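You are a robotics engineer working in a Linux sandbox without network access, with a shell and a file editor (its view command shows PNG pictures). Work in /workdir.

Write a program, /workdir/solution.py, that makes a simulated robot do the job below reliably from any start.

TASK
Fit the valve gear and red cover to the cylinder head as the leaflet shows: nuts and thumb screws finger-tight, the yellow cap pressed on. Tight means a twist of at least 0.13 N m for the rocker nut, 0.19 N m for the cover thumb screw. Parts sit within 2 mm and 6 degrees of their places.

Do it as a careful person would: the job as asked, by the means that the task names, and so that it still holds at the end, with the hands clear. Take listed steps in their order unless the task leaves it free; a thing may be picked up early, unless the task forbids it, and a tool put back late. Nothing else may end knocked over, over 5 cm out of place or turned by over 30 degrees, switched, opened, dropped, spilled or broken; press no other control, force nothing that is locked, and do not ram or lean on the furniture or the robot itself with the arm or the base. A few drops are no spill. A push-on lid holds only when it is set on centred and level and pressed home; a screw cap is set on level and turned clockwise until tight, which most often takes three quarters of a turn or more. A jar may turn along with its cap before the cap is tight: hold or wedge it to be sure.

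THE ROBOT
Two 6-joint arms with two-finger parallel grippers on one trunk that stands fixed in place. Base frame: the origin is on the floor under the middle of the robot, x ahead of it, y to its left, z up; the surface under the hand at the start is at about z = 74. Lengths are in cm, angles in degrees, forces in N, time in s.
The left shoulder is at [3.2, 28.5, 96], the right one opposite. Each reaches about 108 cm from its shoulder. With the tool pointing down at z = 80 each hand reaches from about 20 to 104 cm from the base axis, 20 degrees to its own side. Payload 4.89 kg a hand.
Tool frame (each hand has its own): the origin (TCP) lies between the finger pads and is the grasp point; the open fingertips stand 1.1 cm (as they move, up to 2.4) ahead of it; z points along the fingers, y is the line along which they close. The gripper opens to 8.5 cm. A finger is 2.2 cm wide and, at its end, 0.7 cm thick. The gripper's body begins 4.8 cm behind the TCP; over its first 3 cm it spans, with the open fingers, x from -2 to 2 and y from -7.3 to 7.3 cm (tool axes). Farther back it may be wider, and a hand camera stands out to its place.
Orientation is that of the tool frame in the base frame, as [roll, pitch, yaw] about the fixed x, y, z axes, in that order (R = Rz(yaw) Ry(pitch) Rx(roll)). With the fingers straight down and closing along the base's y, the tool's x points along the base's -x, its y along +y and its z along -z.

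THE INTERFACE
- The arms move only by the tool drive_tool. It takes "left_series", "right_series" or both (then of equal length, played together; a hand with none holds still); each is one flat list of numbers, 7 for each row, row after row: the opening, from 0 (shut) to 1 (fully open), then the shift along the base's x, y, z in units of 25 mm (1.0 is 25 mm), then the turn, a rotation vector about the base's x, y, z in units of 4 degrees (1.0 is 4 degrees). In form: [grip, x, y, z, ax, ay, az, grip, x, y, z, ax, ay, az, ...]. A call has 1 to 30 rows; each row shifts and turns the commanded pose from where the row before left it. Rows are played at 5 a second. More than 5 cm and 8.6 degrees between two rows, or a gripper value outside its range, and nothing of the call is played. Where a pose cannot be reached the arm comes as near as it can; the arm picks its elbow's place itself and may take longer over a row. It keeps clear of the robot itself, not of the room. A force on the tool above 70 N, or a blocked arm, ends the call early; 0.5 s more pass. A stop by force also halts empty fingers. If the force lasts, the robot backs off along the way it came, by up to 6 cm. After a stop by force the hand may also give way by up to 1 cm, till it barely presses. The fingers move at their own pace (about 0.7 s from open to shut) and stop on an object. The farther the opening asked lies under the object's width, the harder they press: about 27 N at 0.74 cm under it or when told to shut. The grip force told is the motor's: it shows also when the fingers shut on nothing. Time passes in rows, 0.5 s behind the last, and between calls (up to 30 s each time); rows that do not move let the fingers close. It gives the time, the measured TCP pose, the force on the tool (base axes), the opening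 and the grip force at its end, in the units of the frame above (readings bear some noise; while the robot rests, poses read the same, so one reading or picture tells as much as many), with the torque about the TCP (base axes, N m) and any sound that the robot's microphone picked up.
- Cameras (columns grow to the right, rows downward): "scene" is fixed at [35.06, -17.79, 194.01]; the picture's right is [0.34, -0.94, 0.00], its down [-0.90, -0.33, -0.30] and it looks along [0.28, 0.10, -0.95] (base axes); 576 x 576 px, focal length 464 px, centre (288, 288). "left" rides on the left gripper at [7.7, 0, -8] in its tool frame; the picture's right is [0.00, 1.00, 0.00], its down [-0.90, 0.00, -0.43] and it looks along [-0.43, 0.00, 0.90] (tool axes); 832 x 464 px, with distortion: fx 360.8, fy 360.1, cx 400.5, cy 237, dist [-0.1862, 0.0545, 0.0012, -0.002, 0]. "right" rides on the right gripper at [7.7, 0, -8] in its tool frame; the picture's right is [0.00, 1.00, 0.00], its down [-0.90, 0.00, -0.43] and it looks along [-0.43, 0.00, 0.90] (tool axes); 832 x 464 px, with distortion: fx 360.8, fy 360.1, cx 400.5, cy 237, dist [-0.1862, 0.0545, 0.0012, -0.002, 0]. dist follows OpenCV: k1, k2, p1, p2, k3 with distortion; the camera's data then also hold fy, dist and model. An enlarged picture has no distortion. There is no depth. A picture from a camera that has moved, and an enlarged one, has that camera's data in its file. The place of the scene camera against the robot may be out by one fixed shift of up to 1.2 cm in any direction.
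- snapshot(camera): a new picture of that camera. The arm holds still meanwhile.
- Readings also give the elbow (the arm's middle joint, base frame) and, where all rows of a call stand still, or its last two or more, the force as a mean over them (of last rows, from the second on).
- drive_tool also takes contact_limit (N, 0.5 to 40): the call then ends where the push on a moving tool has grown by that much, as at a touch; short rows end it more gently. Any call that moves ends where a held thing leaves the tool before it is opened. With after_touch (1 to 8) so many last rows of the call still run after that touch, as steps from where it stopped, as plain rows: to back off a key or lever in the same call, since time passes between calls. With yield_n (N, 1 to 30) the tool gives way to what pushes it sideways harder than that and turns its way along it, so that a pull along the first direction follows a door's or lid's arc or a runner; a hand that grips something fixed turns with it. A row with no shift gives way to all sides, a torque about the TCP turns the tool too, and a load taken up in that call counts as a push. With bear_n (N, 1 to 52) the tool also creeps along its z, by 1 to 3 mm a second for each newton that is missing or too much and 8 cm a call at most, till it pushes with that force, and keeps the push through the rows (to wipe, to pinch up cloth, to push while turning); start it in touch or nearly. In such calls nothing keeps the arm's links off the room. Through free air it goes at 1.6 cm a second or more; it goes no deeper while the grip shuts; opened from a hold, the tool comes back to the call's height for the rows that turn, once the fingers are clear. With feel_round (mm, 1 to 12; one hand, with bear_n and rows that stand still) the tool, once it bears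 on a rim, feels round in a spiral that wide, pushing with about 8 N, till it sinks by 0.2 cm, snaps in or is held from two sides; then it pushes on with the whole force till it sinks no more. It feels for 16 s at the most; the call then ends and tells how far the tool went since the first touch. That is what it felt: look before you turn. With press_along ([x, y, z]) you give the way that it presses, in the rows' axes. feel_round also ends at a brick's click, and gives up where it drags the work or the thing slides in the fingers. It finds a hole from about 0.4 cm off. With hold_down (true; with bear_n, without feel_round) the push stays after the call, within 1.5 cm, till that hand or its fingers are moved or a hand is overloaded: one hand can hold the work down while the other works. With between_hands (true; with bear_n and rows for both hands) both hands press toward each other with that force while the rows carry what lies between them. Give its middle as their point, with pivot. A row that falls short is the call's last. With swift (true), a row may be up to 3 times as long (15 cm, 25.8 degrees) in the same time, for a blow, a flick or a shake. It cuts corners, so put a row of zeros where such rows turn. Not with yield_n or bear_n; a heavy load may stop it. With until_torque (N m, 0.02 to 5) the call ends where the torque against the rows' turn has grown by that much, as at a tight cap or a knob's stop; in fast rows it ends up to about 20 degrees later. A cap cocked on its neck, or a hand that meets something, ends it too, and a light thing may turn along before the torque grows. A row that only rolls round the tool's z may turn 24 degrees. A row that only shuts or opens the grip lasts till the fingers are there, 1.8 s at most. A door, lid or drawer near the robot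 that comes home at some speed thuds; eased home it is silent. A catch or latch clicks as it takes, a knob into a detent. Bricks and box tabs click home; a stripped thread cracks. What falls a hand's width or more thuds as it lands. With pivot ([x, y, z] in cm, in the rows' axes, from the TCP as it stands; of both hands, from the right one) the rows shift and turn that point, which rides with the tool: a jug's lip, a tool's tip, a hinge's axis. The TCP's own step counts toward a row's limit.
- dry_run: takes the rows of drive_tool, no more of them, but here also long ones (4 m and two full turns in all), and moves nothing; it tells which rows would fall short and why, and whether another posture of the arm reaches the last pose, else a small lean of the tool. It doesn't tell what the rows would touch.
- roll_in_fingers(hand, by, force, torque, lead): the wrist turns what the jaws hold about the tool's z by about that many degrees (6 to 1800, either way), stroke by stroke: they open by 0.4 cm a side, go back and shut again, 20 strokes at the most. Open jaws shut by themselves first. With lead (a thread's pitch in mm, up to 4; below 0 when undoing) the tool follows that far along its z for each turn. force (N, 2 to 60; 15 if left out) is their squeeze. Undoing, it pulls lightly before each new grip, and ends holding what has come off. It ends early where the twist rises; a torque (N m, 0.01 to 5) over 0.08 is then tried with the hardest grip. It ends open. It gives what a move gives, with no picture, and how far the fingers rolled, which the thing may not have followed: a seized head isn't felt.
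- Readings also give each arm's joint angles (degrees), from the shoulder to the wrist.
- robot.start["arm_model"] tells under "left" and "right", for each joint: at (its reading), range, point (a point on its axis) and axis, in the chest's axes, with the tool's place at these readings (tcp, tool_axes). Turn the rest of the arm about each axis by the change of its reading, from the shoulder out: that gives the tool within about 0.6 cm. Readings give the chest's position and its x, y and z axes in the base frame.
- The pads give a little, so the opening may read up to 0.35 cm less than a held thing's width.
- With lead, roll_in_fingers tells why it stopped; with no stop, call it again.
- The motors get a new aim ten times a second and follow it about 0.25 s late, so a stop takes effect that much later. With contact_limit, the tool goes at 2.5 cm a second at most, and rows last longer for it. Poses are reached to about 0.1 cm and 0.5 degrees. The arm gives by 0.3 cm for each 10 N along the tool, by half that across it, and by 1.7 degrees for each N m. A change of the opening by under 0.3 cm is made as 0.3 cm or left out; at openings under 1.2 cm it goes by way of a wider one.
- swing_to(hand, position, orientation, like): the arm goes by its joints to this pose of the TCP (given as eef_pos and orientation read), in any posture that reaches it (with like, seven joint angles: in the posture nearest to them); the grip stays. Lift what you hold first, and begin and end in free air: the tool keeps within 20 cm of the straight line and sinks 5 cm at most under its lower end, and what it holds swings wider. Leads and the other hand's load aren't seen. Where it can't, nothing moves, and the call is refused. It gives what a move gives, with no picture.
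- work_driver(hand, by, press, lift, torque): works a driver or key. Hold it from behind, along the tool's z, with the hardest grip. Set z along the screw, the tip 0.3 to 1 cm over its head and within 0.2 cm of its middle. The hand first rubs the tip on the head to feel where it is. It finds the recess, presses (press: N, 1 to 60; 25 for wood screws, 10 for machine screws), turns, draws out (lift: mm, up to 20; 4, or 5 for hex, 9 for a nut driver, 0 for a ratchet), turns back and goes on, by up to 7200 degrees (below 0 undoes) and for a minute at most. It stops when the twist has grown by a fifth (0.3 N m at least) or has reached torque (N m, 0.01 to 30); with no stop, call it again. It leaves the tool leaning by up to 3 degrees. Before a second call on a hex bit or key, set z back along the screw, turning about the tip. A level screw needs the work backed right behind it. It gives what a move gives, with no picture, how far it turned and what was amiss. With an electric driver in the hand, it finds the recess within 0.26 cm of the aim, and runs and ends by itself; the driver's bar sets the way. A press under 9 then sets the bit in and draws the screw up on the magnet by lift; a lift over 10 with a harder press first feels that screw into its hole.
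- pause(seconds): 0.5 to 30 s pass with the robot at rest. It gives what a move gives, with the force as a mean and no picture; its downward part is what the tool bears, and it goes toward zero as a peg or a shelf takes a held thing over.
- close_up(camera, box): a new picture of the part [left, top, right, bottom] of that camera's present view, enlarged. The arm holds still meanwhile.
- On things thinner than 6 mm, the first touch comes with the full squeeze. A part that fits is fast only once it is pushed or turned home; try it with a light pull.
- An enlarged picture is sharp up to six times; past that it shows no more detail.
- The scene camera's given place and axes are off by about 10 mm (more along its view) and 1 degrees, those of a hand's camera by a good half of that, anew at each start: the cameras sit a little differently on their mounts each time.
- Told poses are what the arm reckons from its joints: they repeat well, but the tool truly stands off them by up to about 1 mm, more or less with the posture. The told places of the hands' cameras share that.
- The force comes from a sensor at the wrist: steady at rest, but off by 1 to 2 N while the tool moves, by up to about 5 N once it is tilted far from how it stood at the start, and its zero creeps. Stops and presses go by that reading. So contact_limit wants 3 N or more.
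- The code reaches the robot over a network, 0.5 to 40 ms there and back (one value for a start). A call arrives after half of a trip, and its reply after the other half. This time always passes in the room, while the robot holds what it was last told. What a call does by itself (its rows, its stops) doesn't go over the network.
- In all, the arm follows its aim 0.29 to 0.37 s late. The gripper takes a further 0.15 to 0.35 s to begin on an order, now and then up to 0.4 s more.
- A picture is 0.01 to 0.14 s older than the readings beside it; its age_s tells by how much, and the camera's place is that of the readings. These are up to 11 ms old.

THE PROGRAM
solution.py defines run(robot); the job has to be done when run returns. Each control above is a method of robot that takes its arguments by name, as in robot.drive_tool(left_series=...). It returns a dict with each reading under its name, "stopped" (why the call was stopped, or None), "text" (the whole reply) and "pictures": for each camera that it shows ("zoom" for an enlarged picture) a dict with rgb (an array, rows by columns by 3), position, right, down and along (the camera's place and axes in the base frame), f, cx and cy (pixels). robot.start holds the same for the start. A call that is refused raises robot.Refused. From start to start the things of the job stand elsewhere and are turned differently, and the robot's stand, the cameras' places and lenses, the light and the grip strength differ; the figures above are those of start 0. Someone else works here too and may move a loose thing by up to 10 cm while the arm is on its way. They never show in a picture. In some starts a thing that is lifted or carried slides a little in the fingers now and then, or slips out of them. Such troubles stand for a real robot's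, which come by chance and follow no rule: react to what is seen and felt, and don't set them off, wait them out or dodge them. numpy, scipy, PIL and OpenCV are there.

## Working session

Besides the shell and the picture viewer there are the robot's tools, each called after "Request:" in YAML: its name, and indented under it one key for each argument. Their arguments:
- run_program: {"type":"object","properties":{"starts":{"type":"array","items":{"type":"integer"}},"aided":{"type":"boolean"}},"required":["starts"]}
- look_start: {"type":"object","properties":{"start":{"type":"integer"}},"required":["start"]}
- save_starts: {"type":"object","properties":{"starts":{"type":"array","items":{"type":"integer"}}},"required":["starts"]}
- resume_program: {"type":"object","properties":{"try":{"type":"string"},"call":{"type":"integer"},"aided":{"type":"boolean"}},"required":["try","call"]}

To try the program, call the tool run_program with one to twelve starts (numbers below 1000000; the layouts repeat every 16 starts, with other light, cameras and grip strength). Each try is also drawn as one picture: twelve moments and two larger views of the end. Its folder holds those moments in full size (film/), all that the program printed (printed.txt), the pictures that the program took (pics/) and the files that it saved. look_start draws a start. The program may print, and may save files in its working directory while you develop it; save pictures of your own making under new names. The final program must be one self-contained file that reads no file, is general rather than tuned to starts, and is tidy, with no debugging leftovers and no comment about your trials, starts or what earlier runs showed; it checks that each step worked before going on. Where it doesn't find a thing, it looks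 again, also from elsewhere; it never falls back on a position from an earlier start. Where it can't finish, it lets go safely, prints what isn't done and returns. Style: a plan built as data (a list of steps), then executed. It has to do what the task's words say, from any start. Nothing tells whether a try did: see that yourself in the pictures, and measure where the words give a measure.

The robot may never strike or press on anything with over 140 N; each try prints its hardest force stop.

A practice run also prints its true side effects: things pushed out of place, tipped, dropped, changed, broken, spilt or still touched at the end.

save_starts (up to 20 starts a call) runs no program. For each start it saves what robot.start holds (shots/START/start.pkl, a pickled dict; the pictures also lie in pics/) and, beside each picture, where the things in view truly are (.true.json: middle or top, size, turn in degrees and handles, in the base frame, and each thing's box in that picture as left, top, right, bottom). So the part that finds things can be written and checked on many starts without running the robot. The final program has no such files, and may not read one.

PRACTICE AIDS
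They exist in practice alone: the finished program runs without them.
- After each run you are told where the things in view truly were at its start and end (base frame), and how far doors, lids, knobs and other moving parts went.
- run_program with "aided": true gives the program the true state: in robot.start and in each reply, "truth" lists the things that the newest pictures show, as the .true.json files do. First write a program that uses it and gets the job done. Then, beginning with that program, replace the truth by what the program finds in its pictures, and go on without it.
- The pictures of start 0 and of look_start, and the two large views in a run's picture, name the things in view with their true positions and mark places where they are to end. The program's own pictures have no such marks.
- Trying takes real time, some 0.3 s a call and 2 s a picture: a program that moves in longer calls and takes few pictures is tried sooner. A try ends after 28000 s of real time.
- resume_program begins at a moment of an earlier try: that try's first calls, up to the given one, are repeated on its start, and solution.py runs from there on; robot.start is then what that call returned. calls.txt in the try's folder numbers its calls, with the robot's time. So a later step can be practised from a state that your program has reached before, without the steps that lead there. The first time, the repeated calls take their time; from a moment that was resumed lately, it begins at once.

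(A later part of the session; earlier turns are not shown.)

Request:
run_program:
  starts: [102,107,108,109,100,104]
  aided: true

```text
start 102: the program ran to its end; ended at 314 s after 165 calls; force stops 0; side effects: pushrod3 is still touched; picture: runs/030_start102/film.png
truly, at the start (base frame, cm): pushrod middle [70.7, 28.8, 78.2], turned -86.0 degrees; rocker arm middle [53.9, 32.9, 74.7], turned 76.0 degrees; pivot collar middle [66.3, 38.4, 74.5], turned 166.0 degrees; pushrod middle [71.0, 24.8, 78.2], turned -86.0 degrees; rocker arm middle [61.4, 17.2, 74.7], turned -108.0 degrees; pivot collar middle [43.4, -9.7, 74.5], turned 47.0 degrees; pushrod middle [71.3, 20.8, 78.2], turned -86.0 degrees; rocker arm middle [77.5, -9.0, 74.7], turned -157.0 degrees; pivot collar middle [51.3, -4.6, 74.5], turned 14.0 degrees; pushrod middle [71.6, 16.8, 78.2], turned -86.0 degrees; rocker arm middle [50.7, 17.5, 74.7], turned -2.0 degrees; pivot collar middle [72.1, -4.1, 74.5], turned 7.0 degrees; rocker cover middle [64.3, -36.0, 78.9], turned 1.0 degrees; rocker nut middle [54.1, 10.6, 74.7], turned 54.0 degrees; rocker nut middle [78.6, -30.4, 74.7], turned -132.0 degrees; rocker nut middle [49.9, -34.8, 74.7], turned -101.0 degrees
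truly, at the end (base frame, cm): pushrod middle [70.7, 28.8, 78.2], turned -86.0 degrees; rocker arm middle [53.9, 32.9, 74.7], turned 76.0 degrees; pivot collar middle [66.3, 38.4, 74.5], turned 166.0 degrees; pushrod middle [71.0, 24.8, 78.2], turned -86.0 degrees; rocker arm middle [61.4, 17.2, 74.7], turned -108.0 degrees; pivot collar middle [43.4, -9.7, 74.5], turned 47.0 degrees; pushrod middle [71.3, 20.8, 78.2], turned -86.0 degrees; rocker arm middle [77.5, -9.0, 74.7], turned -157.0 degrees; pivot collar middle [51.3, -4.6, 74.5], turned 14.0 degrees; pushrod middle [53.0, -3.2, 87.0], turned 70.0 degrees; rocker arm middle [50.7, 17.5, 74.7], turned -2.0 degrees; pivot collar middle [72.1, -4.1, 74.5], turned 7.0 degrees; rocker cover middle [64.3, -36.0, 78.9], turned 1.0 degrees; rocker nut middle [54.1, 10.6, 74.7], turned 54.0 degrees; rocker nut middle [78.6, -30.4, 74.7], turned -132.0 degrees; rocker nut middle [49.9, -34.8, 74.7], turned -101.0 degrees
<v41 thumb screw [93. 25. 75.] t82 1.14> (survey c123 v41 lacks ) [0](-12, 2, 0, 0) v44 sw 0.1 e 0.22 | (-9, 3.6, 0, 0) v45 sw 0.2 e 0.43 | (-6.8, 5, 0, 0) v46 sw 0.0 e 0.74 | (-5.8, 5, 0, 0) v47 sw 0.1 e 0.72 | (-5.8, 3.6, 0, 0) v48 sw 0.1 e 0.70 | (-5.8, 2.5, 0, 0) v49 sw 0.1 e 0.43 | (-4.8, 5, 0, 0) v50 sw 0.1 e 0.62 | (-4.4, 2.5, 12, 0) v51 sw 0.1 e 0.82 | (-2.8, 1.8, 0, 0) v52 sw 0.1 e 0.38 | (-5.8, 3.6, 0, 160) v53 sw -0.0 e 0.76 | (-9, 3.6, 0, 160) v54 sw -0.0 e 0.92 | stopped for debugging at call 165

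start 107: the program ran to its end; ended at 448 s after 195 calls; force stops 0; side effects: pushrod3 is still touched; picture: runs/030_start107/film.png
truly, at the start (base frame, cm): pushrod middle [86.5, 35.3, 78.2], turned -95.0 degrees; rocker arm middle [64.7, 19.7, 74.7], turned 41.0 degrees; pivot collar middle [94.6, 37.4, 74.5], turned 169.0 degrees; pushrod middle [86.1, 31.4, 78.2], turned -95.0 degrees; rocker arm middle [56.2, 4.1, 74.7], turned -91.0 degrees; pivot collar middle [78.2, 14.4, 74.5], turned -117.0 degrees; pushrod middle [85.7, 27.4, 78.2], turned -95.0 degrees; rocker arm middle [88.4, 3.9, 74.7], turned 37.0 degrees; pivot collar middle [72.6, 24.9, 74.5], turned -48.0 degrees; pushrod middle [85.4, 23.4, 78.2], turned -95.0 degrees; rocker arm middle [54.5, -3.7, 74.7], turned -128.0 degrees; pivot collar middle [62.4, 33.6, 74.5], turned -35.0 degrees; rocker cover middle [84.4, -42.0, 78.9], turned 4.0 degrees; rocker nut middle [83.8, -17.6, 74.7], turned -137.0 degrees; rocker nut middle [62.3, -41.5, 74.7], turned 14.0 degrees; rocker nut middle [53.1, -32.8, 74.7], turned -22.0 degrees
truly, at the end (base frame, cm): pushrod middle [86.5, 35.3, 78.2], turned -95.0 degrees; rocker arm middle [64.7, 19.7, 74.7], turned 41.0 degrees; pivot collar middle [94.6, 37.4, 74.5], turned 169.0 degrees; pushrod middle [86.1, 31.4, 78.2], turned -95.0 degrees; rocker arm middle [56.2, 4.1, 74.7], turned -91.0 degrees; pivot collar middle [78.2, 14.4, 74.5], turned -117.0 degrees; pushrod middle [85.7, 27.4, 78.2], turned -95.0 degrees; rocker arm middle [88.4, 3.9, 74.7], turned 37.0 degrees; pivot collar middle [72.6, 24.9, 74.5], turned -48.0 degrees; pushrod middle [69.2, 1.9, 85.1], turned -90.0 degrees; rocker arm middle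 [54.5, -3.7, 74.7], turned -128.0 degrees; pivot collar middle [62.4, 33.6, 74.5], turned -35.0 degrees; rocker cover middle [84.4, -42.0, 78.9], turned 4.0 degrees; rocker nut middle [83.8, -17.6, 74.7], turned -137.0 degrees; rocker nut middle [62.3, -41.5, 74.7], turned 14.0 degrees; rocker nut middle [53.1, -32.8, 74.7], turned -22.0 degrees
<v39 rocker [89.  3. 75.] t0 1.06> <v41 thumb screw [88. -3. 77.] t74 0.83> (survey c152 v49 lacks ) [0](-12, 2, 0, 0) v52 sw 0.2 e 0.46 | (-9, 3.6, 0, 0) v53 sw 0.3 e 0.58 | (-6.8, 5, 0, 0) v54 sw 0.1 e 0.76 | (-5.8, 5, 0, 0) v55 sw 0.1 e 0.68 | (-5.8, 3.6, 0, 0) v56 sw 0.2 e 0.65 | (-5.8, 2.5, 0, 0) v57 sw 0.3 e 0.45 | (-4.8, 5, 0, 0) v58 sw 0.2 e 0.60 | (-4.4, 2.5, 12, 0) v59 sw 0.1 e 0.82 | (-2.8, 1.8, 0, 0) v60 sw 0.2 e 0.28 | stopped for debugging at call 195

start 108: the program ran to its end; ended at 258 s after 151 calls; force stops 0; side effects: pushrod3 is still touched; picture: runs/030_start108/film.png
truly, at the start (base frame, cm): pushrod middle [86.8, 38.4, 78.2], turned -86.0 degrees; rocker arm middle [65.9, 25.9, 74.7], turned 60.0 degrees; pivot collar middle [60.7, 18.2, 74.5], turned -91.0 degrees; pushrod middle [87.1, 34.4, 78.2], turned -86.0 degrees; rocker arm middle [85.1, 7.4, 74.7], turned 6.0 degrees; pivot collar middle [51.9, 13.7, 74.5], turned -95.0 degrees; pushrod middle [87.4, 30.4, 78.2], turned -86.0 degrees; rocker arm middle [68.2, 39.3, 74.7], turned -19.0 degrees; pivot collar middle [55.1, -7.1, 74.5], turned -79.0 degrees; pushrod middle [87.7, 26.4, 78.2], turned -86.0 degrees; rocker arm middle [79.7, 17.5, 74.7], turned 16.0 degrees; pivot collar middle [66.0, 19.8, 74.5], turned 82.0 degrees; rocker cover middle [81.5, -32.9, 78.9], turned 89.0 degrees; rocker nut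 middle [69.5, -39.4, 74.7], turned 153.0 degrees; rocker nut middle [54.6, -39.5, 74.7], turned 80.0 degrees; rocker nut middle [70.7, -32.9, 74.7], turned 178.0 degrees
truly, at the end (base frame, cm): pushrod middle [86.8, 38.4, 78.2], turned -86.0 degrees; rocker arm middle [65.9, 25.9, 74.7], turned 60.0 degrees; pivot collar middle [60.7, 18.2, 74.5], turned -91.0 degrees; pushrod middle [87.1, 34.4, 78.2], turned -86.0 degrees; rocker arm middle [85.1, 7.4, 74.7], turned 6.0 degrees; pivot collar middle [51.9, 13.7, 74.5], turned -95.0 degrees; pushrod middle [87.4, 30.4, 78.2], turned -86.0 degrees; rocker arm middle [68.2, 39.3, 74.7], turned -19.0 degrees; pivot collar middle [55.1, -7.1, 74.5], turned -79.0 degrees; pushrod middle [69.0, 1.7, 85.1], turned -90.0 degrees; rocker arm middle [79.7, 17.5, 74.7], turned 16.0 degrees; pivot collar middle [66.0, 19.8, 74.5], turned 82.0 degrees; rocker cover middle [81.5, -32.9, 78.9], turned 89.0 degrees; rocker nut middle [69.5, -39.4, 74.7], turned 153.0 degrees; rocker nut middle [54.6, -39.5, 74.7], turned 80.0 degrees; rocker nut middle [70.7, -32.9, 74.7], turned 178.0 degrees
(survey c113 v37 lacks ) [0](-12, 2, 0, 0) v40 sw 0.2 e 0.22 | (-9, 3.6, 0, 0) v41 sw 0.3 e 0.41 | (-6.8, 5, 0, 0) v42 sw 0.0 e 0.83 | (-5.8, 5, 0, 0) v43 sw 0.1 e 0.75 | (-5.8, 3.6, 0, 0) v44 sw 0.0 e 0.75 | (-5.8, 2.5, 0, 0) v45 sw 0.1 e 0.47 | (-4.8, 5, 0, 0) v46 sw 0.2 e 0.52 | (-4.4, 2.5, 12, 0) v47 sw 0.1 e 0.78 | (-2.8, 1.8, 0, 0) v48 sw 0.2 e 0.36 | stopped for debugging at call 151

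start 109: the program ran to its end; ended at 284 s after 161 calls; force stops 0; side effects: pushrod3 is still touched; picture: runs/030_start109/film.png
truly, at the start (base frame, cm): pushrod middle [78.0, 31.0, 78.2], turned -90.0 degrees; rocker arm middle [64.9, 30.4, 74.7], turned 112.0 degrees; pivot collar middle [53.9, 20.9, 74.5], turned -173.0 degrees; pushrod middle [78.0, 27.0, 78.2], turned -90.0 degrees; rocker arm middle [53.0, 1.3, 74.7], turned -175.0 degrees; pivot collar middle [65.0, 24.6, 74.5], turned -57.0 degrees; pushrod middle [78.0, 23.0, 78.2], turned -90.0 degrees; rocker arm middle [88.3, 21.2, 74.7], turned -132.0 degrees; pivot collar middle [47.1, 7.8, 74.5], turned 149.0 degrees; pushrod middle [78.0, 19.0, 78.2], turned -90.0 degrees; rocker arm middle [59.4, 14.2, 74.7], turned 99.0 degrees; pivot collar middle [54.5, -11.5, 74.5], turned 151.0 degrees; rocker cover middle [78.7, -47.7, 78.9], turned -165.0 degrees; rocker nut middle [88.4, -30.5, 74.7], turned 52.0 degrees; rocker nut middle [56.4, -20.1, 74.7], turned -110.0 degrees; rocker nut middle [55.5, -41.9, 74.7], turned -140.0 degrees
truly, at the end (base frame, cm): rocker arm middle [64.9, 30.4, 74.7], turned 112.0 degrees; pivot collar middle [53.9, 20.9, 74.5], turned -173.0 degrees; pushrod middle [78.0, 27.0, 78.2], turned -90.0 degrees; rocker arm middle [53.0, 1.3, 74.7], turned -175.0 degrees; pivot collar middle [65.0, 24.6, 74.5], turned -57.0 degrees; pushrod middle [78.0, 23.0, 78.2], turned -90.0 degrees; rocker arm middle [88.3, 21.2, 74.7], turned -132.0 degrees; pivot collar middle [47.1, 7.8, 74.5], turned 149.0 degrees; pushrod middle [64.1, -3.2, 85.1], turned -90.0 degrees; rocker arm middle [59.4, 14.2, 74.7], turned 99.0 degrees; pivot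 collar middle [54.5, -11.5, 74.5], turned 151.0 degrees; rocker cover middle [78.7, -47.7, 78.9], turned -165.0 degrees; rocker nut middle [88.4, -30.5, 74.7], turned 52.0 degrees; rocker nut middle [56.4, -20.1, 74.7], turned -110.0 degrees; rocker nut middle [55.5, -41.9, 74.7], turned -140.0 degrees; rocker nut middle [52.2, -16.9, 74.7], turned 101.0 degrees
(survey c124 v39 lacks ) [0](-12, 2, 0, 0) v42 sw 0.1 e 0.23 | (-9, 3.6, 0, 0) v43 sw 0.2 e 0.40 | (-6.8, 5, 0, 0) v44 sw -0.0 e 0.81 | (-5.8, 5, 0, 0) v45 sw 0.0 e 0.75 | (-5.8, 3.6, 0, 0) v46 sw 0.0 e 0.71 | (-5.8, 2.5, 0, 0) v47 sw 0.1 e 0.52 | (-4.8, 5, 0, 0) v48 sw 0.0 e 0.59 | (-4.4, 2.5, 12, 0) v49 sw 0.1 e 0.81 | (-2.8, 1.8, 0, 0) v50 sw 0.0 e 0.30 | stopped for debugging at call 161

start 100: the program ran to its end; ended at 317 s after 164 calls; force stops 0; side effects: pushrod3 is still touched; picture: runs/030_start100/film.png
truly, at the start (base frame, cm): pushrod middle [73.0, 46.0, 78.2], turned -90.0 degrees; rocker arm middle [66.7, 29.9, 74.7], turned 177.0 degrees; pivot collar middle [52.2, 30.8, 74.5], turned 111.0 degrees; pushrod middle [73.0, 42.0, 78.2], turned -90.0 degrees; rocker arm middle [49.5, 6.2, 74.7], turned 69.0 degrees; pivot collar middle [74.0, 17.8, 74.5], turned -29.0 degrees; pushrod middle [73.0, 38.0, 78.2], turned -90.0 degrees; rocker arm middle [74.8, 8.5, 74.7], turned -170.0 degrees; pivot collar middle [50.5, 17.0, 74.5], turned 90.0 degrees; pushrod middle [73.0, 34.0, 78.2], turned -90.0 degrees; rocker arm middle [47.4, 43.0, 74.7], turned -151.0 degrees; pivot collar middle [58.3, 26.7, 74.5], turned 124.0 degrees; rocker cover middle [68.9, -26.6, 78.9], turned -100.0 degrees; rocker nut middle [51.4, -35.3, 74.7], turned 77.0 degrees;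 rocker nut middle [54.4, -19.7, 74.7], turned -140.0 degrees; rocker nut middle [43.3, -16.0, 74.7], turned -160.0 degrees
truly, at the end (base frame, cm): pushrod middle [73.0, 46.0, 78.2], turned -90.0 degrees; rocker arm middle [66.7, 29.9, 74.7], turned 177.0 degrees; pivot collar middle [52.2, 30.8, 74.5], turned 111.0 degrees; pushrod middle [73.0, 42.0, 78.2], turned -90.0 degrees; rocker arm middle [49.5, 6.2, 74.7], turned 69.0 degrees; pivot collar middle [74.0, 17.8, 74.5], turned -29.0 degrees; pushrod middle [73.0, 38.0, 78.2], turned -90.0 degrees; rocker arm middle [74.8, 8.5, 74.7], turned -170.0 degrees; pivot collar middle [50.5, 17.0, 74.5], turned 90.0 degrees; pushrod middle [59.2, 11.8, 85.1], turned -90.0 degrees; rocker arm middle [47.4, 43.0, 74.7], turned -151.0 degrees; pivot collar middle [58.3, 26.7, 74.5], turned 124.0 degrees; rocker cover middle [68.9, -26.6, 78.9], turned -100.0 degrees; rocker nut middle [51.4, -35.3, 74.7], turned 77.0 degrees; rocker nut middle [54.4, -19.7, 74.7], turned -140.0 degrees; rocker nut middle [43.3, -16.0, 74.7], turned -160.0 degrees
<v43 thumb screw [86. 36. 75.] t82 1.18> (survey c127 v43 lacks ) [0](-12, 2, 0, 0) v46 sw -0.0 e 0.27 | (-9, 3.6, 0, 0) v47 sw 0.2 e 0.43 | (-6.8, 5, 0, 0) v48 sw -0.1 e 0.81 | (-5.8, 5, 0, 0) v49 sw -0.0 e 0.71 | (-5.8, 3.6, 0, 0) v50 sw -0.0 e 0.69 | (-5.8, 2.5, 0, 0) v51 sw 0.3 e 0.43 | (-4.8, 5, 0, 0) v52 sw -0.0 e 0.59 | (-4.4, 2.5, 12, 0) v53 sw -0.0 e 0.84 | (-2.8, 1.8, 0, 0) v54 sw -0.0 e 0.27 | stopped for debugging at call 164

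start 104: the program ran to its end; ended at 366 s after 184 calls; force stops 0; side effects: pushrod3 is still touched; picture: runs/030_start104/film.png
truly, at the start (base frame, cm): pushrod middle [75.8, 34.8, 78.2], turned -84.0 degrees; rocker arm middle [81.6, 3.8, 74.7], turned 166.0 degrees; pivot collar middle [53.3, 4.6, 74.5], turned -126.0 degrees; pushrod middle [76.2, 30.9, 78.2], turned -84.0 degrees; rocker arm middle [50.1, -8.8, 74.7], turned 138.0 degrees; pivot collar middle [67.7, 22.3, 74.5], turned 91.0 degrees; pushrod middle [76.6, 26.9, 78.2], turned -84.0 degrees; rocker arm middle [60.0, 24.3, 74.7], turned 37.0 degrees; pivot collar middle [90.6, 37.7, 74.5], turned 160.0 degrees; pushrod middle [77.0, 22.9, 78.2], turned -84.0 degrees; rocker arm middle [49.3, 25.8, 74.7], turned 119.0 degrees; pivot collar middle [61.9, 34.4, 74.5], turned 68.0 degrees; rocker cover middle [78.7, -39.2, 78.9], turned 107.0 degrees; rocker nut middle [62.6, -46.2, 74.7], turned 145.0 degrees; rocker nut middle [56.6, -49.0, 74.7], turned 77.0 degrees; rocker nut middle [52.1, -22.7, 74.7], turned -72.0 degrees
truly, at the end (base frame, cm): pushrod middle [75.8, 34.8, 78.2], turned -84.0 degrees; rocker arm middle [81.6, 3.8, 74.7], turned 166.0 degrees; pivot collar middle [53.3, 4.6, 74.5], turned -126.0 degrees; pushrod middle [76.2, 30.9, 78.2], turned -84.0 degrees; rocker arm middle [50.1, -8.8, 74.7], turned 138.0 degrees; pivot collar middle [67.7, 22.3, 74.5], turned 91.0 degrees; pushrod middle [76.6, 26.9, 78.2], turned -84.0 degrees; rocker arm middle [60.0, 24.3, 74.7], turned 37.0 degrees; pivot collar middle [90.6, 37.7, 74.5], turned 160.0 degrees; pushrod middle [64.2, 1.7, 85.1], turned -90.0 degrees; rocker arm middle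 [49.3, 25.8, 74.7], turned 119.0 degrees; pivot collar middle [61.9, 34.4, 74.5], turned 68.0 degrees; rocker cover middle [78.7, -39.2, 78.9], turned 107.0 degrees; rocker nut middle [62.6, -46.2, 74.7], turned 145.0 degrees; rocker nut middle [56.6, -49.0, 74.7], turned 77.0 degrees; rocker nut middle [52.1, -22.7, 74.7], turned -72.0 degrees
<v47 thumb screw [61. -2. 82.] t28 1.10> (survey c144 v47 lacks ) [0](-12, 2, 0, 0) v50 sw 0.1 e 0.42 | (-9, 3.6, 0, 0) v51 sw 0.1 e 0.42 | (-6.8, 5, 0, 0) v52 sw -0.0 e 0.83 | (-5.8, 5, 0, 0) v53 sw 0.0 e 0.74 | (-5.8, 3.6, 0, 0) v54 sw 0.1 e 0.70 | (-5.8, 2.5, 0, 0) v55 sw 0.2 e 0.39 | (-4.8, 5, 0, 0) v56 sw 0.1 e 0.60 | (-4.4, 2.5, 12, 0) v57 sw 0.0 e 0.81 | (-2.8, 1.8, 0, 0) v58 sw 0.1 e 0.29 | stopped for debugging at call 184
```

```bash
cd /workdir && wc -l src/* && cat mk.sh && cat src/80_fitter*
```

```text
  108 src/10_geometry.py
  385 src/20_shapes.py
  296 src/30_vision.py
  188 src/40_arm.py
  160 src/50_bench.py
  182 src/60_robot.py
  140 src/70_planning.py
  351 src/80_fitter.py
 1810 total
#!/bin/bash
cd /workdir; cat src/[0-9]*.py "$@" > solution.py; python -m py_compile solution.py && echo ok
# ---------------------------------------------------------------- fitting the parts

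def sight_load(arm):
    """See how the load sits in the fingers, where it may have slid, twisted or swung."""
    held, view = arm.held, arm.look_at(arm.held, 1.0)
    shape, (across, closing, along) = ROD_TIP if held.shape is PUSHROD else held.shape, arm.pose.R.T
    slender, step = shape in (ROD_TIP, SCREW), yaw_step(shape, 0.1)
    angles = step * np.arange(-12, 13)[abs(step * np.arange(-12, 13)) < 28]
    turns = [turn(twist * along + swing * closing) @ held.pose.R
             for twist in (angles if shape in (ROCKER, COVER, SCREW) else [0]) for swing in angles]
    slides = np.zeros(1) if shape is ROD_TIP else span(-0.6, 0.6, 0.1)
    spots, spokes = held.point + slides[:, None] * across, np.vstack(shape.solids) - shape.mark * Z
    sweeps = np.array([np.linalg.norm(spokes @ (axes - held.pose.R).T, axis=1).max() for axes in turns])
    scores = match([view], shape, turns, spots, 0.04 if shape is ROD_TIP else 0.08)[0]
    k, j = np.unravel_index(np.argmax(scores - 0.15 * np.sqrt(np.hypot(sweeps[:, None], slides))), scores.shape)
    seen = Thing(shape, Pose(spots[j] - shape.mark * turns[k][:, 2], turns[k]))
    spread = (0.1, 0.1, 0.02, *[2 if slender else 0.7] * 3)
    seen = refine([view], seen, spread, (0.15, 0.1, 0.06), turn_onto(Z, unit(seen.point - view.camera.p)))
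    arm.load = held.moved(arm.pose.inverse() @ seen.pose)


class Fitter(Scout):
    """Picks up the parts and fits them."""

    begun = None                    # the step whose part was last carried toward its seat
    rolled, snapped = 0, False      # how far that part has been turned, and whether it was heard to snap

    # ---- picking up

    def sight(self, arm, thing, reach):
        """Look at a loose thing once more, and better its pose."""
        if thing.shape is PUSHROD and thing.tilt < 1:
            return self.sight_rod(arm, thing)
        views, steps = [arm.look_at(thing, reach + 0.7).without(self.bench.others(thing), 0.1)], round(reach / 0.1)
        seen = settle(views, scan(views, thing, 0.1, steps, steps, 1)[0], 0.06, 1)
        if seen.score < (0.5 if thing.usual else 0.38) or thing.strayed > 2:
            self.bench.doubted.append(thing)
            raise Trouble(f"a {thing.shape.name} is not where it was")
        shift, thing.pose = np.abs(seen.corners - thing.corners).max(), seen.pose
        if shift > 0.8:
            thing.strayed += 1
            raise Moved(f"a {thing.shape.name} lies a little elsewhere")

    def sight_rod(self, arm, rod):
        """A standing pushrod mirrors the wood, so it is placed by its block."""
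        block = self.bench.loose(BLOCK)[0]
        seen = settle([arm.look(rod.pose @ (3 * Z), 14)], block, 0.15)
        if seen.score < 0.35:
            raise Trouble("the pushrod block is not where it was")
        rod.pose = seen.pose @ block.pose.inverse() @ rod.pose
        block.pose = seen.pose

    def take(self, way):
        arm, thing, pinch = way.arm, way.thing, way.pinch
        hold, squared = thing.pose.inverse() @ way.tool, way.load.R
        arm.set_opening(pinch.opening)
        self.travel(arm, way.tool.raised(LOOK))
        self.sight(arm, thing, 1.2)
        arm.go((thing.pose @ hold).raised(2.5), 0.5, contact_limit=8)
        self.sight(arm, thing, 0.5)
        tool = thing.pose @ hold
        arm.trim(tool.raised(2.5))
        if arm.feel_down(tool.p[2], 0.3) and arm.pose.p[2] > tool.p[2] + 0.25:
            raise Trouble(f"the fingers touched something on their way to a {thing.shape.name}")
        arm.drive([arm.aim])
        self.sight(arm, thing, 0.3)
        if not arm.close_on(pinch):
            raise Trouble(f"the fingers did not close on the {thing.shape.name}")
        self.bench.things.remove(thing)
        load = arm.pose.inverse() @ thing.pose
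        load = load.turned(squared @ load.R.T, load @ pinch.point)
        arm.load = thing.moved(load.shifted(-(load @ pinch.point) * Y))
        arm.go(arm.aim.raised(4), 1.5, rest=0)

    # ---- setting down

    def let_go(self, arm):
        """Open the fingers and lift them off the load; gives the thing as it was left."""
        thing, arm.load = arm.held, None
        self.bench.things.append(thing)
        arm.set_opening(arm.opening + 0.9)
        arm.go(arm.aim.raised(5), 1.5)
        return thing

    def set_aside(self, arm, poses):
        """Put the load down on the mat in one of these poses; tells whether there was a way to."""
        goal = best_placing(arm, arm.load.pose, arm.pinch, hovering(arm.load.shape, poses), 75, self.bench.obstacles())[1]
        if goal:
            self.begun = None
            self.travel(arm, (goal @ arm.load.pose.inverse()).raised(2.5))
            sight_load(arm)
            arm.feel_down(arm.pose.p[2] - 4)
            thing = self.let_go(arm)
            thing.pose = thing.toppled().pose
        return bool(goal)

    def way_to_fit(self, step, thing, pose):
        """How a thing that lay in this pose could be taken when its step comes, or None."""
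        if pose is thing.pose and self.bench.burdened(thing):
            return None
        others = self.bench.others(thing)
        if step.shape in (SCREW, CAP):
            others = [other.moved(self.bench.head.pose) if other.shape is COVER else other for other in others]
        return best_way(self.arms, thing.moved(pose), self.seats(step), step.steepest, Obstacles(others), fitting=True)

    def make_way(self, step, things):
        """Move or right one of the things so that it can be taken for the step, or else a part that lies beside them."""
        gaps = {other: Obstacles(things).gaps(other.skin, 8).min() for other in self.bench.others(*things)
                if other.shape in PARTS and not other.seat and (other.shape is not PUSHROD or other.tilt > 1)}
        for thing in things + sorted((other for other in gaps if gaps[other] < 6), key=gaps.get):
            for tilt in [] if self.bench.burdened(thing) else release_tilts(thing):
                poses = [pose for pose in free_poses(self.bench, thing, tilt)
                         if thing in gaps or tilt != thing.shape.rests[0] or self.way_to_fit(step, thing, pose)]
                if way := best_way(self.arms, thing, hovering(thing.shape, poses), 70, self.bench.obstacles(thing), fitting=False):
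                    self.take(way)
                    if not self.set_aside(way.arm, poses):
                        raise Moved(f"the {thing.shape.name} is not held as it should be")
                    return True
        return False

    # ---- putting in place

    def sight_work(self, arm, point):
        """Better the pose of the head, as this camera sees it from here."""
        work = self.bench.work
        hiding = [thing for thing in self.bench.things if thing.seat and work.shape is HEAD]
        view = arm.look(point, 16).without(hiding + ([arm.held] if arm.load else []), 0.15)
        seen = refine([view], work, (0.15, 0.15, 0, 0, 0, 0.3), (0.2, 0.1, 0.06, 0.04))
        if judge([view], seen, 0.1)[0] > 0.25:
            self.bench.place_work(seen.pose)

    def seats(self, step):
        return spins(step.shape, (self.bench.head.pose @ Pose(step.seat)).raised(step.proud))

    def line_up(self, arm, step):
        """Bring the load straight over its seat. Gives the tool's height with the load at rest there."""
        goal = best_placing(arm, arm.load.pose, arm.pinch, self.seats(step), step.steepest + 12, self.bench.obstacles())[1]
        if not goal:
            raise Trouble(f"the {step.shape.name} cannot be fitted as it is held")
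        hover = step.entry - step.proud + 1.6
        tool = (goal @ arm.load.pose.inverse()).raised(hover)
        faint = step.shape is PUSHROD           # its tip shows only while the hole is not behind it
        self.travel(arm, tool.shifted(1.8 * faint * tool.R[:, 1]))
        for count in range(3):
            if count == 0 or not faint:
                sight_load(arm)
            self.sight_work(arm, goal.p + step.entry * Z)
            held = arm.held
            goal = min(self.seats(step), key=lambda seat: np.linalg.norm(turn_vector(seat.R @ held.pose.R.T)))
            if step.shape.symmetry < 90:
                goal = Pose(goal.p, turn_onto(held.pose.axis, Z) @ held.pose.R)
            tool = goal @ arm.load.pose.inverse()
            if step.shape not in (PUSHROD, SCREW) and lean(tool) > 5:
                raise Moved(f"the {step.shape.name} has swung in the fingers")
            arm.trim(tool.raised(hover))
            if np.abs(arm.held.corners - held.corners).max() < 0.35:
                break
        return tool.p[2]

    def insert(self, arm, step):
        """Lower the load until it rests where it should, feeling for the way in if it stands on a rim."""
        for _ in range(3):
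            height = self.line_up(arm, step)
            hover = arm.aim
            arm.feel_down(height - 0.7)
            if arm.pose.p[2] > height + 0.3:
                self.snapped = "snap" in arm.bear(8, 1, feel_round=3)
                arm.feel_down(height - 0.7)
            excess = arm.pose.p[2] - height
            if self.snapped or abs(excess) < 0.3:
                return
            arm.go(arm.aim.raised(hover.p[2] - arm.aim.p[2]), 0.5)
            if step.shape is NUT and excess < -0.5:         # its thread takes only from below
                arm.load.pose @= Pose(1.4 * Z, turn(180 * X))
                raise Moved("the nut is upside down")
        raise Trouble(f"the {step.shape.name} does not go into its place")

    def grip_in_place(self, step, thing):
        """Come straight down round a part that rests on its seat. Gives the arm, if it has got hold of it."""
        pinch, seats = step.shape.pinches[0], self.seats(step)
        hold = Pose((pinch.height + finger_reach(pinch.width) - min(pinch.drop, 0.7)) * Z, pointing_down(0))
        options = [(*best_placing(arm, hold.inverse(), pinch, seats, 2, self.bench.obstacles(thing)), arm) for arm in self.arms]
        _, seat, arm = min(options, key=lambda option: option[0])
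        if not seat:
            raise Trouble(f"the seat of the {step.shape.name} cannot be reached")
        arm.set_opening(pinch.opening)
        self.travel(arm, (seat @ hold).raised(4))
        self.sight_work(arm, seat.p + step.entry * Z)
        tool = Pose(self.seats(step)[0].p, seat.R) @ hold
        arm.trim(tool.raised(4))
        if arm.feel_down(tool.p[2], 0.3) and arm.pose.p[2] > tool.p[2] + 0.25 or not arm.close_on(pinch):
            arm.go(arm.aim.raised(5), 1.5)
            return None
        self.bench.things = self.bench.others(thing)
        arm.load = Thing(step.shape, hold.inverse())
        return arm

    def inspect(self, arm, thing, step, felt=False):
        """See that a part sits in its place, and note it as fitted; one that was felt there need not show well."""
        thing.pose = self.bench.head.pose @ Pose(step.seat)
        view = arm.look_at(thing).without(self.bench.others(thing), 0)
        turns = [turn(yaw * Z) @ thing.pose.R for yaw in span(-30, 30, 2)]
        seen = best_poses([view], thing.shape, turns, thing.point + grid(*[(-0.1, 0, 0.1)] * 2, [0]), 0.15, 1)[0]
        seen = refine([view], seen, (0.05, 0.05, 0, 0, 0, 2), (0.12, 0.08))
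        shows = likeness([view], seen) > (0.55 if thing.usual else 0.38)
        if shows and thing.shape is ROCKER and abs(wrap(seen.pose.yaw - thing.pose.yaw)) > 4:
            thing.pose, self.begun = seen.pose, None
            raise Moved("the rocker sits askew")
        if not (shows or felt):
            raise Trouble(f"the {step.shape.name} does not show in its place")
        thing.seat = Pose(step.seat)

    # ---- the ways to finish a part that the hand holds on its seat; each gives the arm and the part

    def leave(self, arm, step):
        return arm, self.let_go(arm)

    def tighten(self, arm, step):
        """Roll the part between the fingers until it has run down its thread and is tight."""
        if lean(arm.pose) > 3 and not (arm := self.grip_in_place(step, self.let_go(arm))):
            raise Trouble(f"the {step.shape.name} does not stand in its hole")
        thing, arm.load = arm.held, None
        self.bench.things.append(thing)
        for _ in range(3):
            self.rolled += arm.roll_by(1800, torque=step.twist, lead=step.lead)
            if tight := "twist" in arm.stopped and self.rolled > 1440:
                break
        arm.go(arm.aim.raised(5), 1.5)
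        if not tight:
            raise Trouble(f"the {step.shape.name} does not run down tight")
        return arm, thing

    def press(self, arm, step):
        """Push the cap with the shut fingertips until it snaps home."""
        thing = self.let_go(arm)
        arm.set_opening(0)
        arm.feel_down(arm.pose.p[2] - 5)
        self.snapped = any("snap" in arm.bear(force, 3) or self.snapped for force in (32, 48))
        arm.go(arm.aim.raised(4), 1.5)
        arm.set_opening(FULL_OPENING)
        if not self.snapped:
            raise Trouble("the cap did not snap home")
        return arm, thing

    # ---- what a step of the plan does; each tells whether the step is done

    def fit(self, step):
        """Take one of the loose parts and fit it, or bring one to where it can be taken."""
        seat = self.seats(step)[0]
        if self.begun is step and (arm := self.grip_in_place(step, None)):
            self.inspect(*step.finish(self, arm, step), step, felt=True)
            return True
        self.begun, self.rolled, self.snapped = None, 0, False
        things = sorted(self.bench.loose(step.shape), key=lambda thing: np.linalg.norm(thing.point - seat.p))
        if not things:
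            raise Trouble(f"no {step.shape.name} is in sight")
        for thing in things:
            if way := self.way_to_fit(step, thing, thing.pose):
                self.take(replace(way, thing=thing))
                self.begun = step
                self.insert(way.arm, step)
                self.inspect(*step.finish(self, way.arm, step), step)
                return True
        if not self.make_way(step, things):
            self.bench.doubted += things
            raise Trouble(f"there is no way to take a {step.shape.name}")
        return False

    def lay_ready(self, step):
        """Move those parts that the fitted cover would be in the way of."""
        if self.bench.lacking(step.shape):
            raise Trouble(f"a {step.shape.name} is not in sight")
        return not any(self.make_way(step, [thing]) for thing in self.bench.loose(step.shape)
                       if not self.way_to_fit(step, thing, thing.pose))

    def free_hands(self):
        """Get both hands empty and clear of the bench."""
        for arm in self.arms:
            if arm.pose.p[2] < 95:
                arm.move(arm.aim.raised(6), 1.5, rest=2)
            if arm.load and not any(self.set_aside(arm, free_poses(self.bench, arm.held, tilt)) for tilt in release_tilts(arm.held)):
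                raise Trouble(f"there is no room to put the {arm.load.shape.name} down")

    def carry_out(self, step):
        """Do a step; after any trouble, free the hands, look again and try anew."""
        trouble, last_survey = None, self.surveys + 6
        for _ in takewhile(lambda _: self.surveys < last_survey, range(14)):
            try:
                if trouble:
                    self.free_hands()
                    if not isinstance(trouble, Moved):
                        self.survey()
                trouble = None
                if step.do(self, step):
                    return
            except Trouble as error:
                print(f"Trying again: {error}.")
                trouble = error
        raise Trouble(f"the {step.shape.name} took too many tries")

    def withdraw(self):
        """Leave the hands empty and well clear; a load that finds no free patch is lowered where it is."""
        for arm in self.arms:
            with suppress(Trouble):
                self.free_hands()
            with suppress(Trouble):
                if arm.load:
                    arm.feel_down(TABLE)
                    self.let_go(arm)
                self.follow(arm, self.parking(arm))


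# ---------------------------------------------------------------- the plan

@dataclass
class Step:
    shape: Shape
    seat: tuple                 # where its foot ends, in the head's frame
    entry: float                # how far over the seat it comes to its hole or stud
    finish: Callable = Fitter.leave
    steepest: float = 2         # how far the tool may lean when it sets the part in
    proud: float = 0.0          # how far over the seat it rests until it is screwed or pressed home
    twist: float = 0.0
    lead: float = 0.0           # mm a turn
    do: Callable = Fitter.fit


CLOSING = (
    [Step(SCREW, (0, y, 0), 7.5, Fitter.tighten, steepest=65, proud=0.65, twist=0.28, lead=1.0) for y in BOSSES]
    + [Step(CAP, (0, 0, 8.55), 1.25, Fitter.press, proud=0.2)])
PLAN = (
    [Step(PUSHROD, (HOLE_X, y, -4.4), 4.4, steepest=55) for y in STATIONS]
    + [Step(ROCKER, (STUD_X, y, 2.5), 3.35) for y in STATIONS]
    + [Step(COLLAR, (STUD_X, y, 4.0), 1.85) for y in STATIONS]
    + [Step(NUT, (STUD_X, y, 5.0), 0.85, Fitter.tighten, proud=0.72, twist=0.2, lead=1.25) for y in STATIONS]
    + [replace(step, do=Fitter.lay_ready) for step in CLOSING[1:]]
    + [Step(COVER, (0, 0, 0), 6.5)]
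    + CLOSING)


def run(robot):
    fitter, steps = Fitter(robot), list(PLAN)
    try:
        fitter.get_ready()
        while steps:
            fitter.carry_out(steps[0])
            steps.pop(0)
        print("All parts are fitted.")
    except (Trouble, robot.Refused) as trouble:
        print(f"Stopped: {trouble}. Not fitted: {', '.join(step.shape.name for step in steps if step.do is Fitter.fit)}.")
    fitter.withdraw()
```

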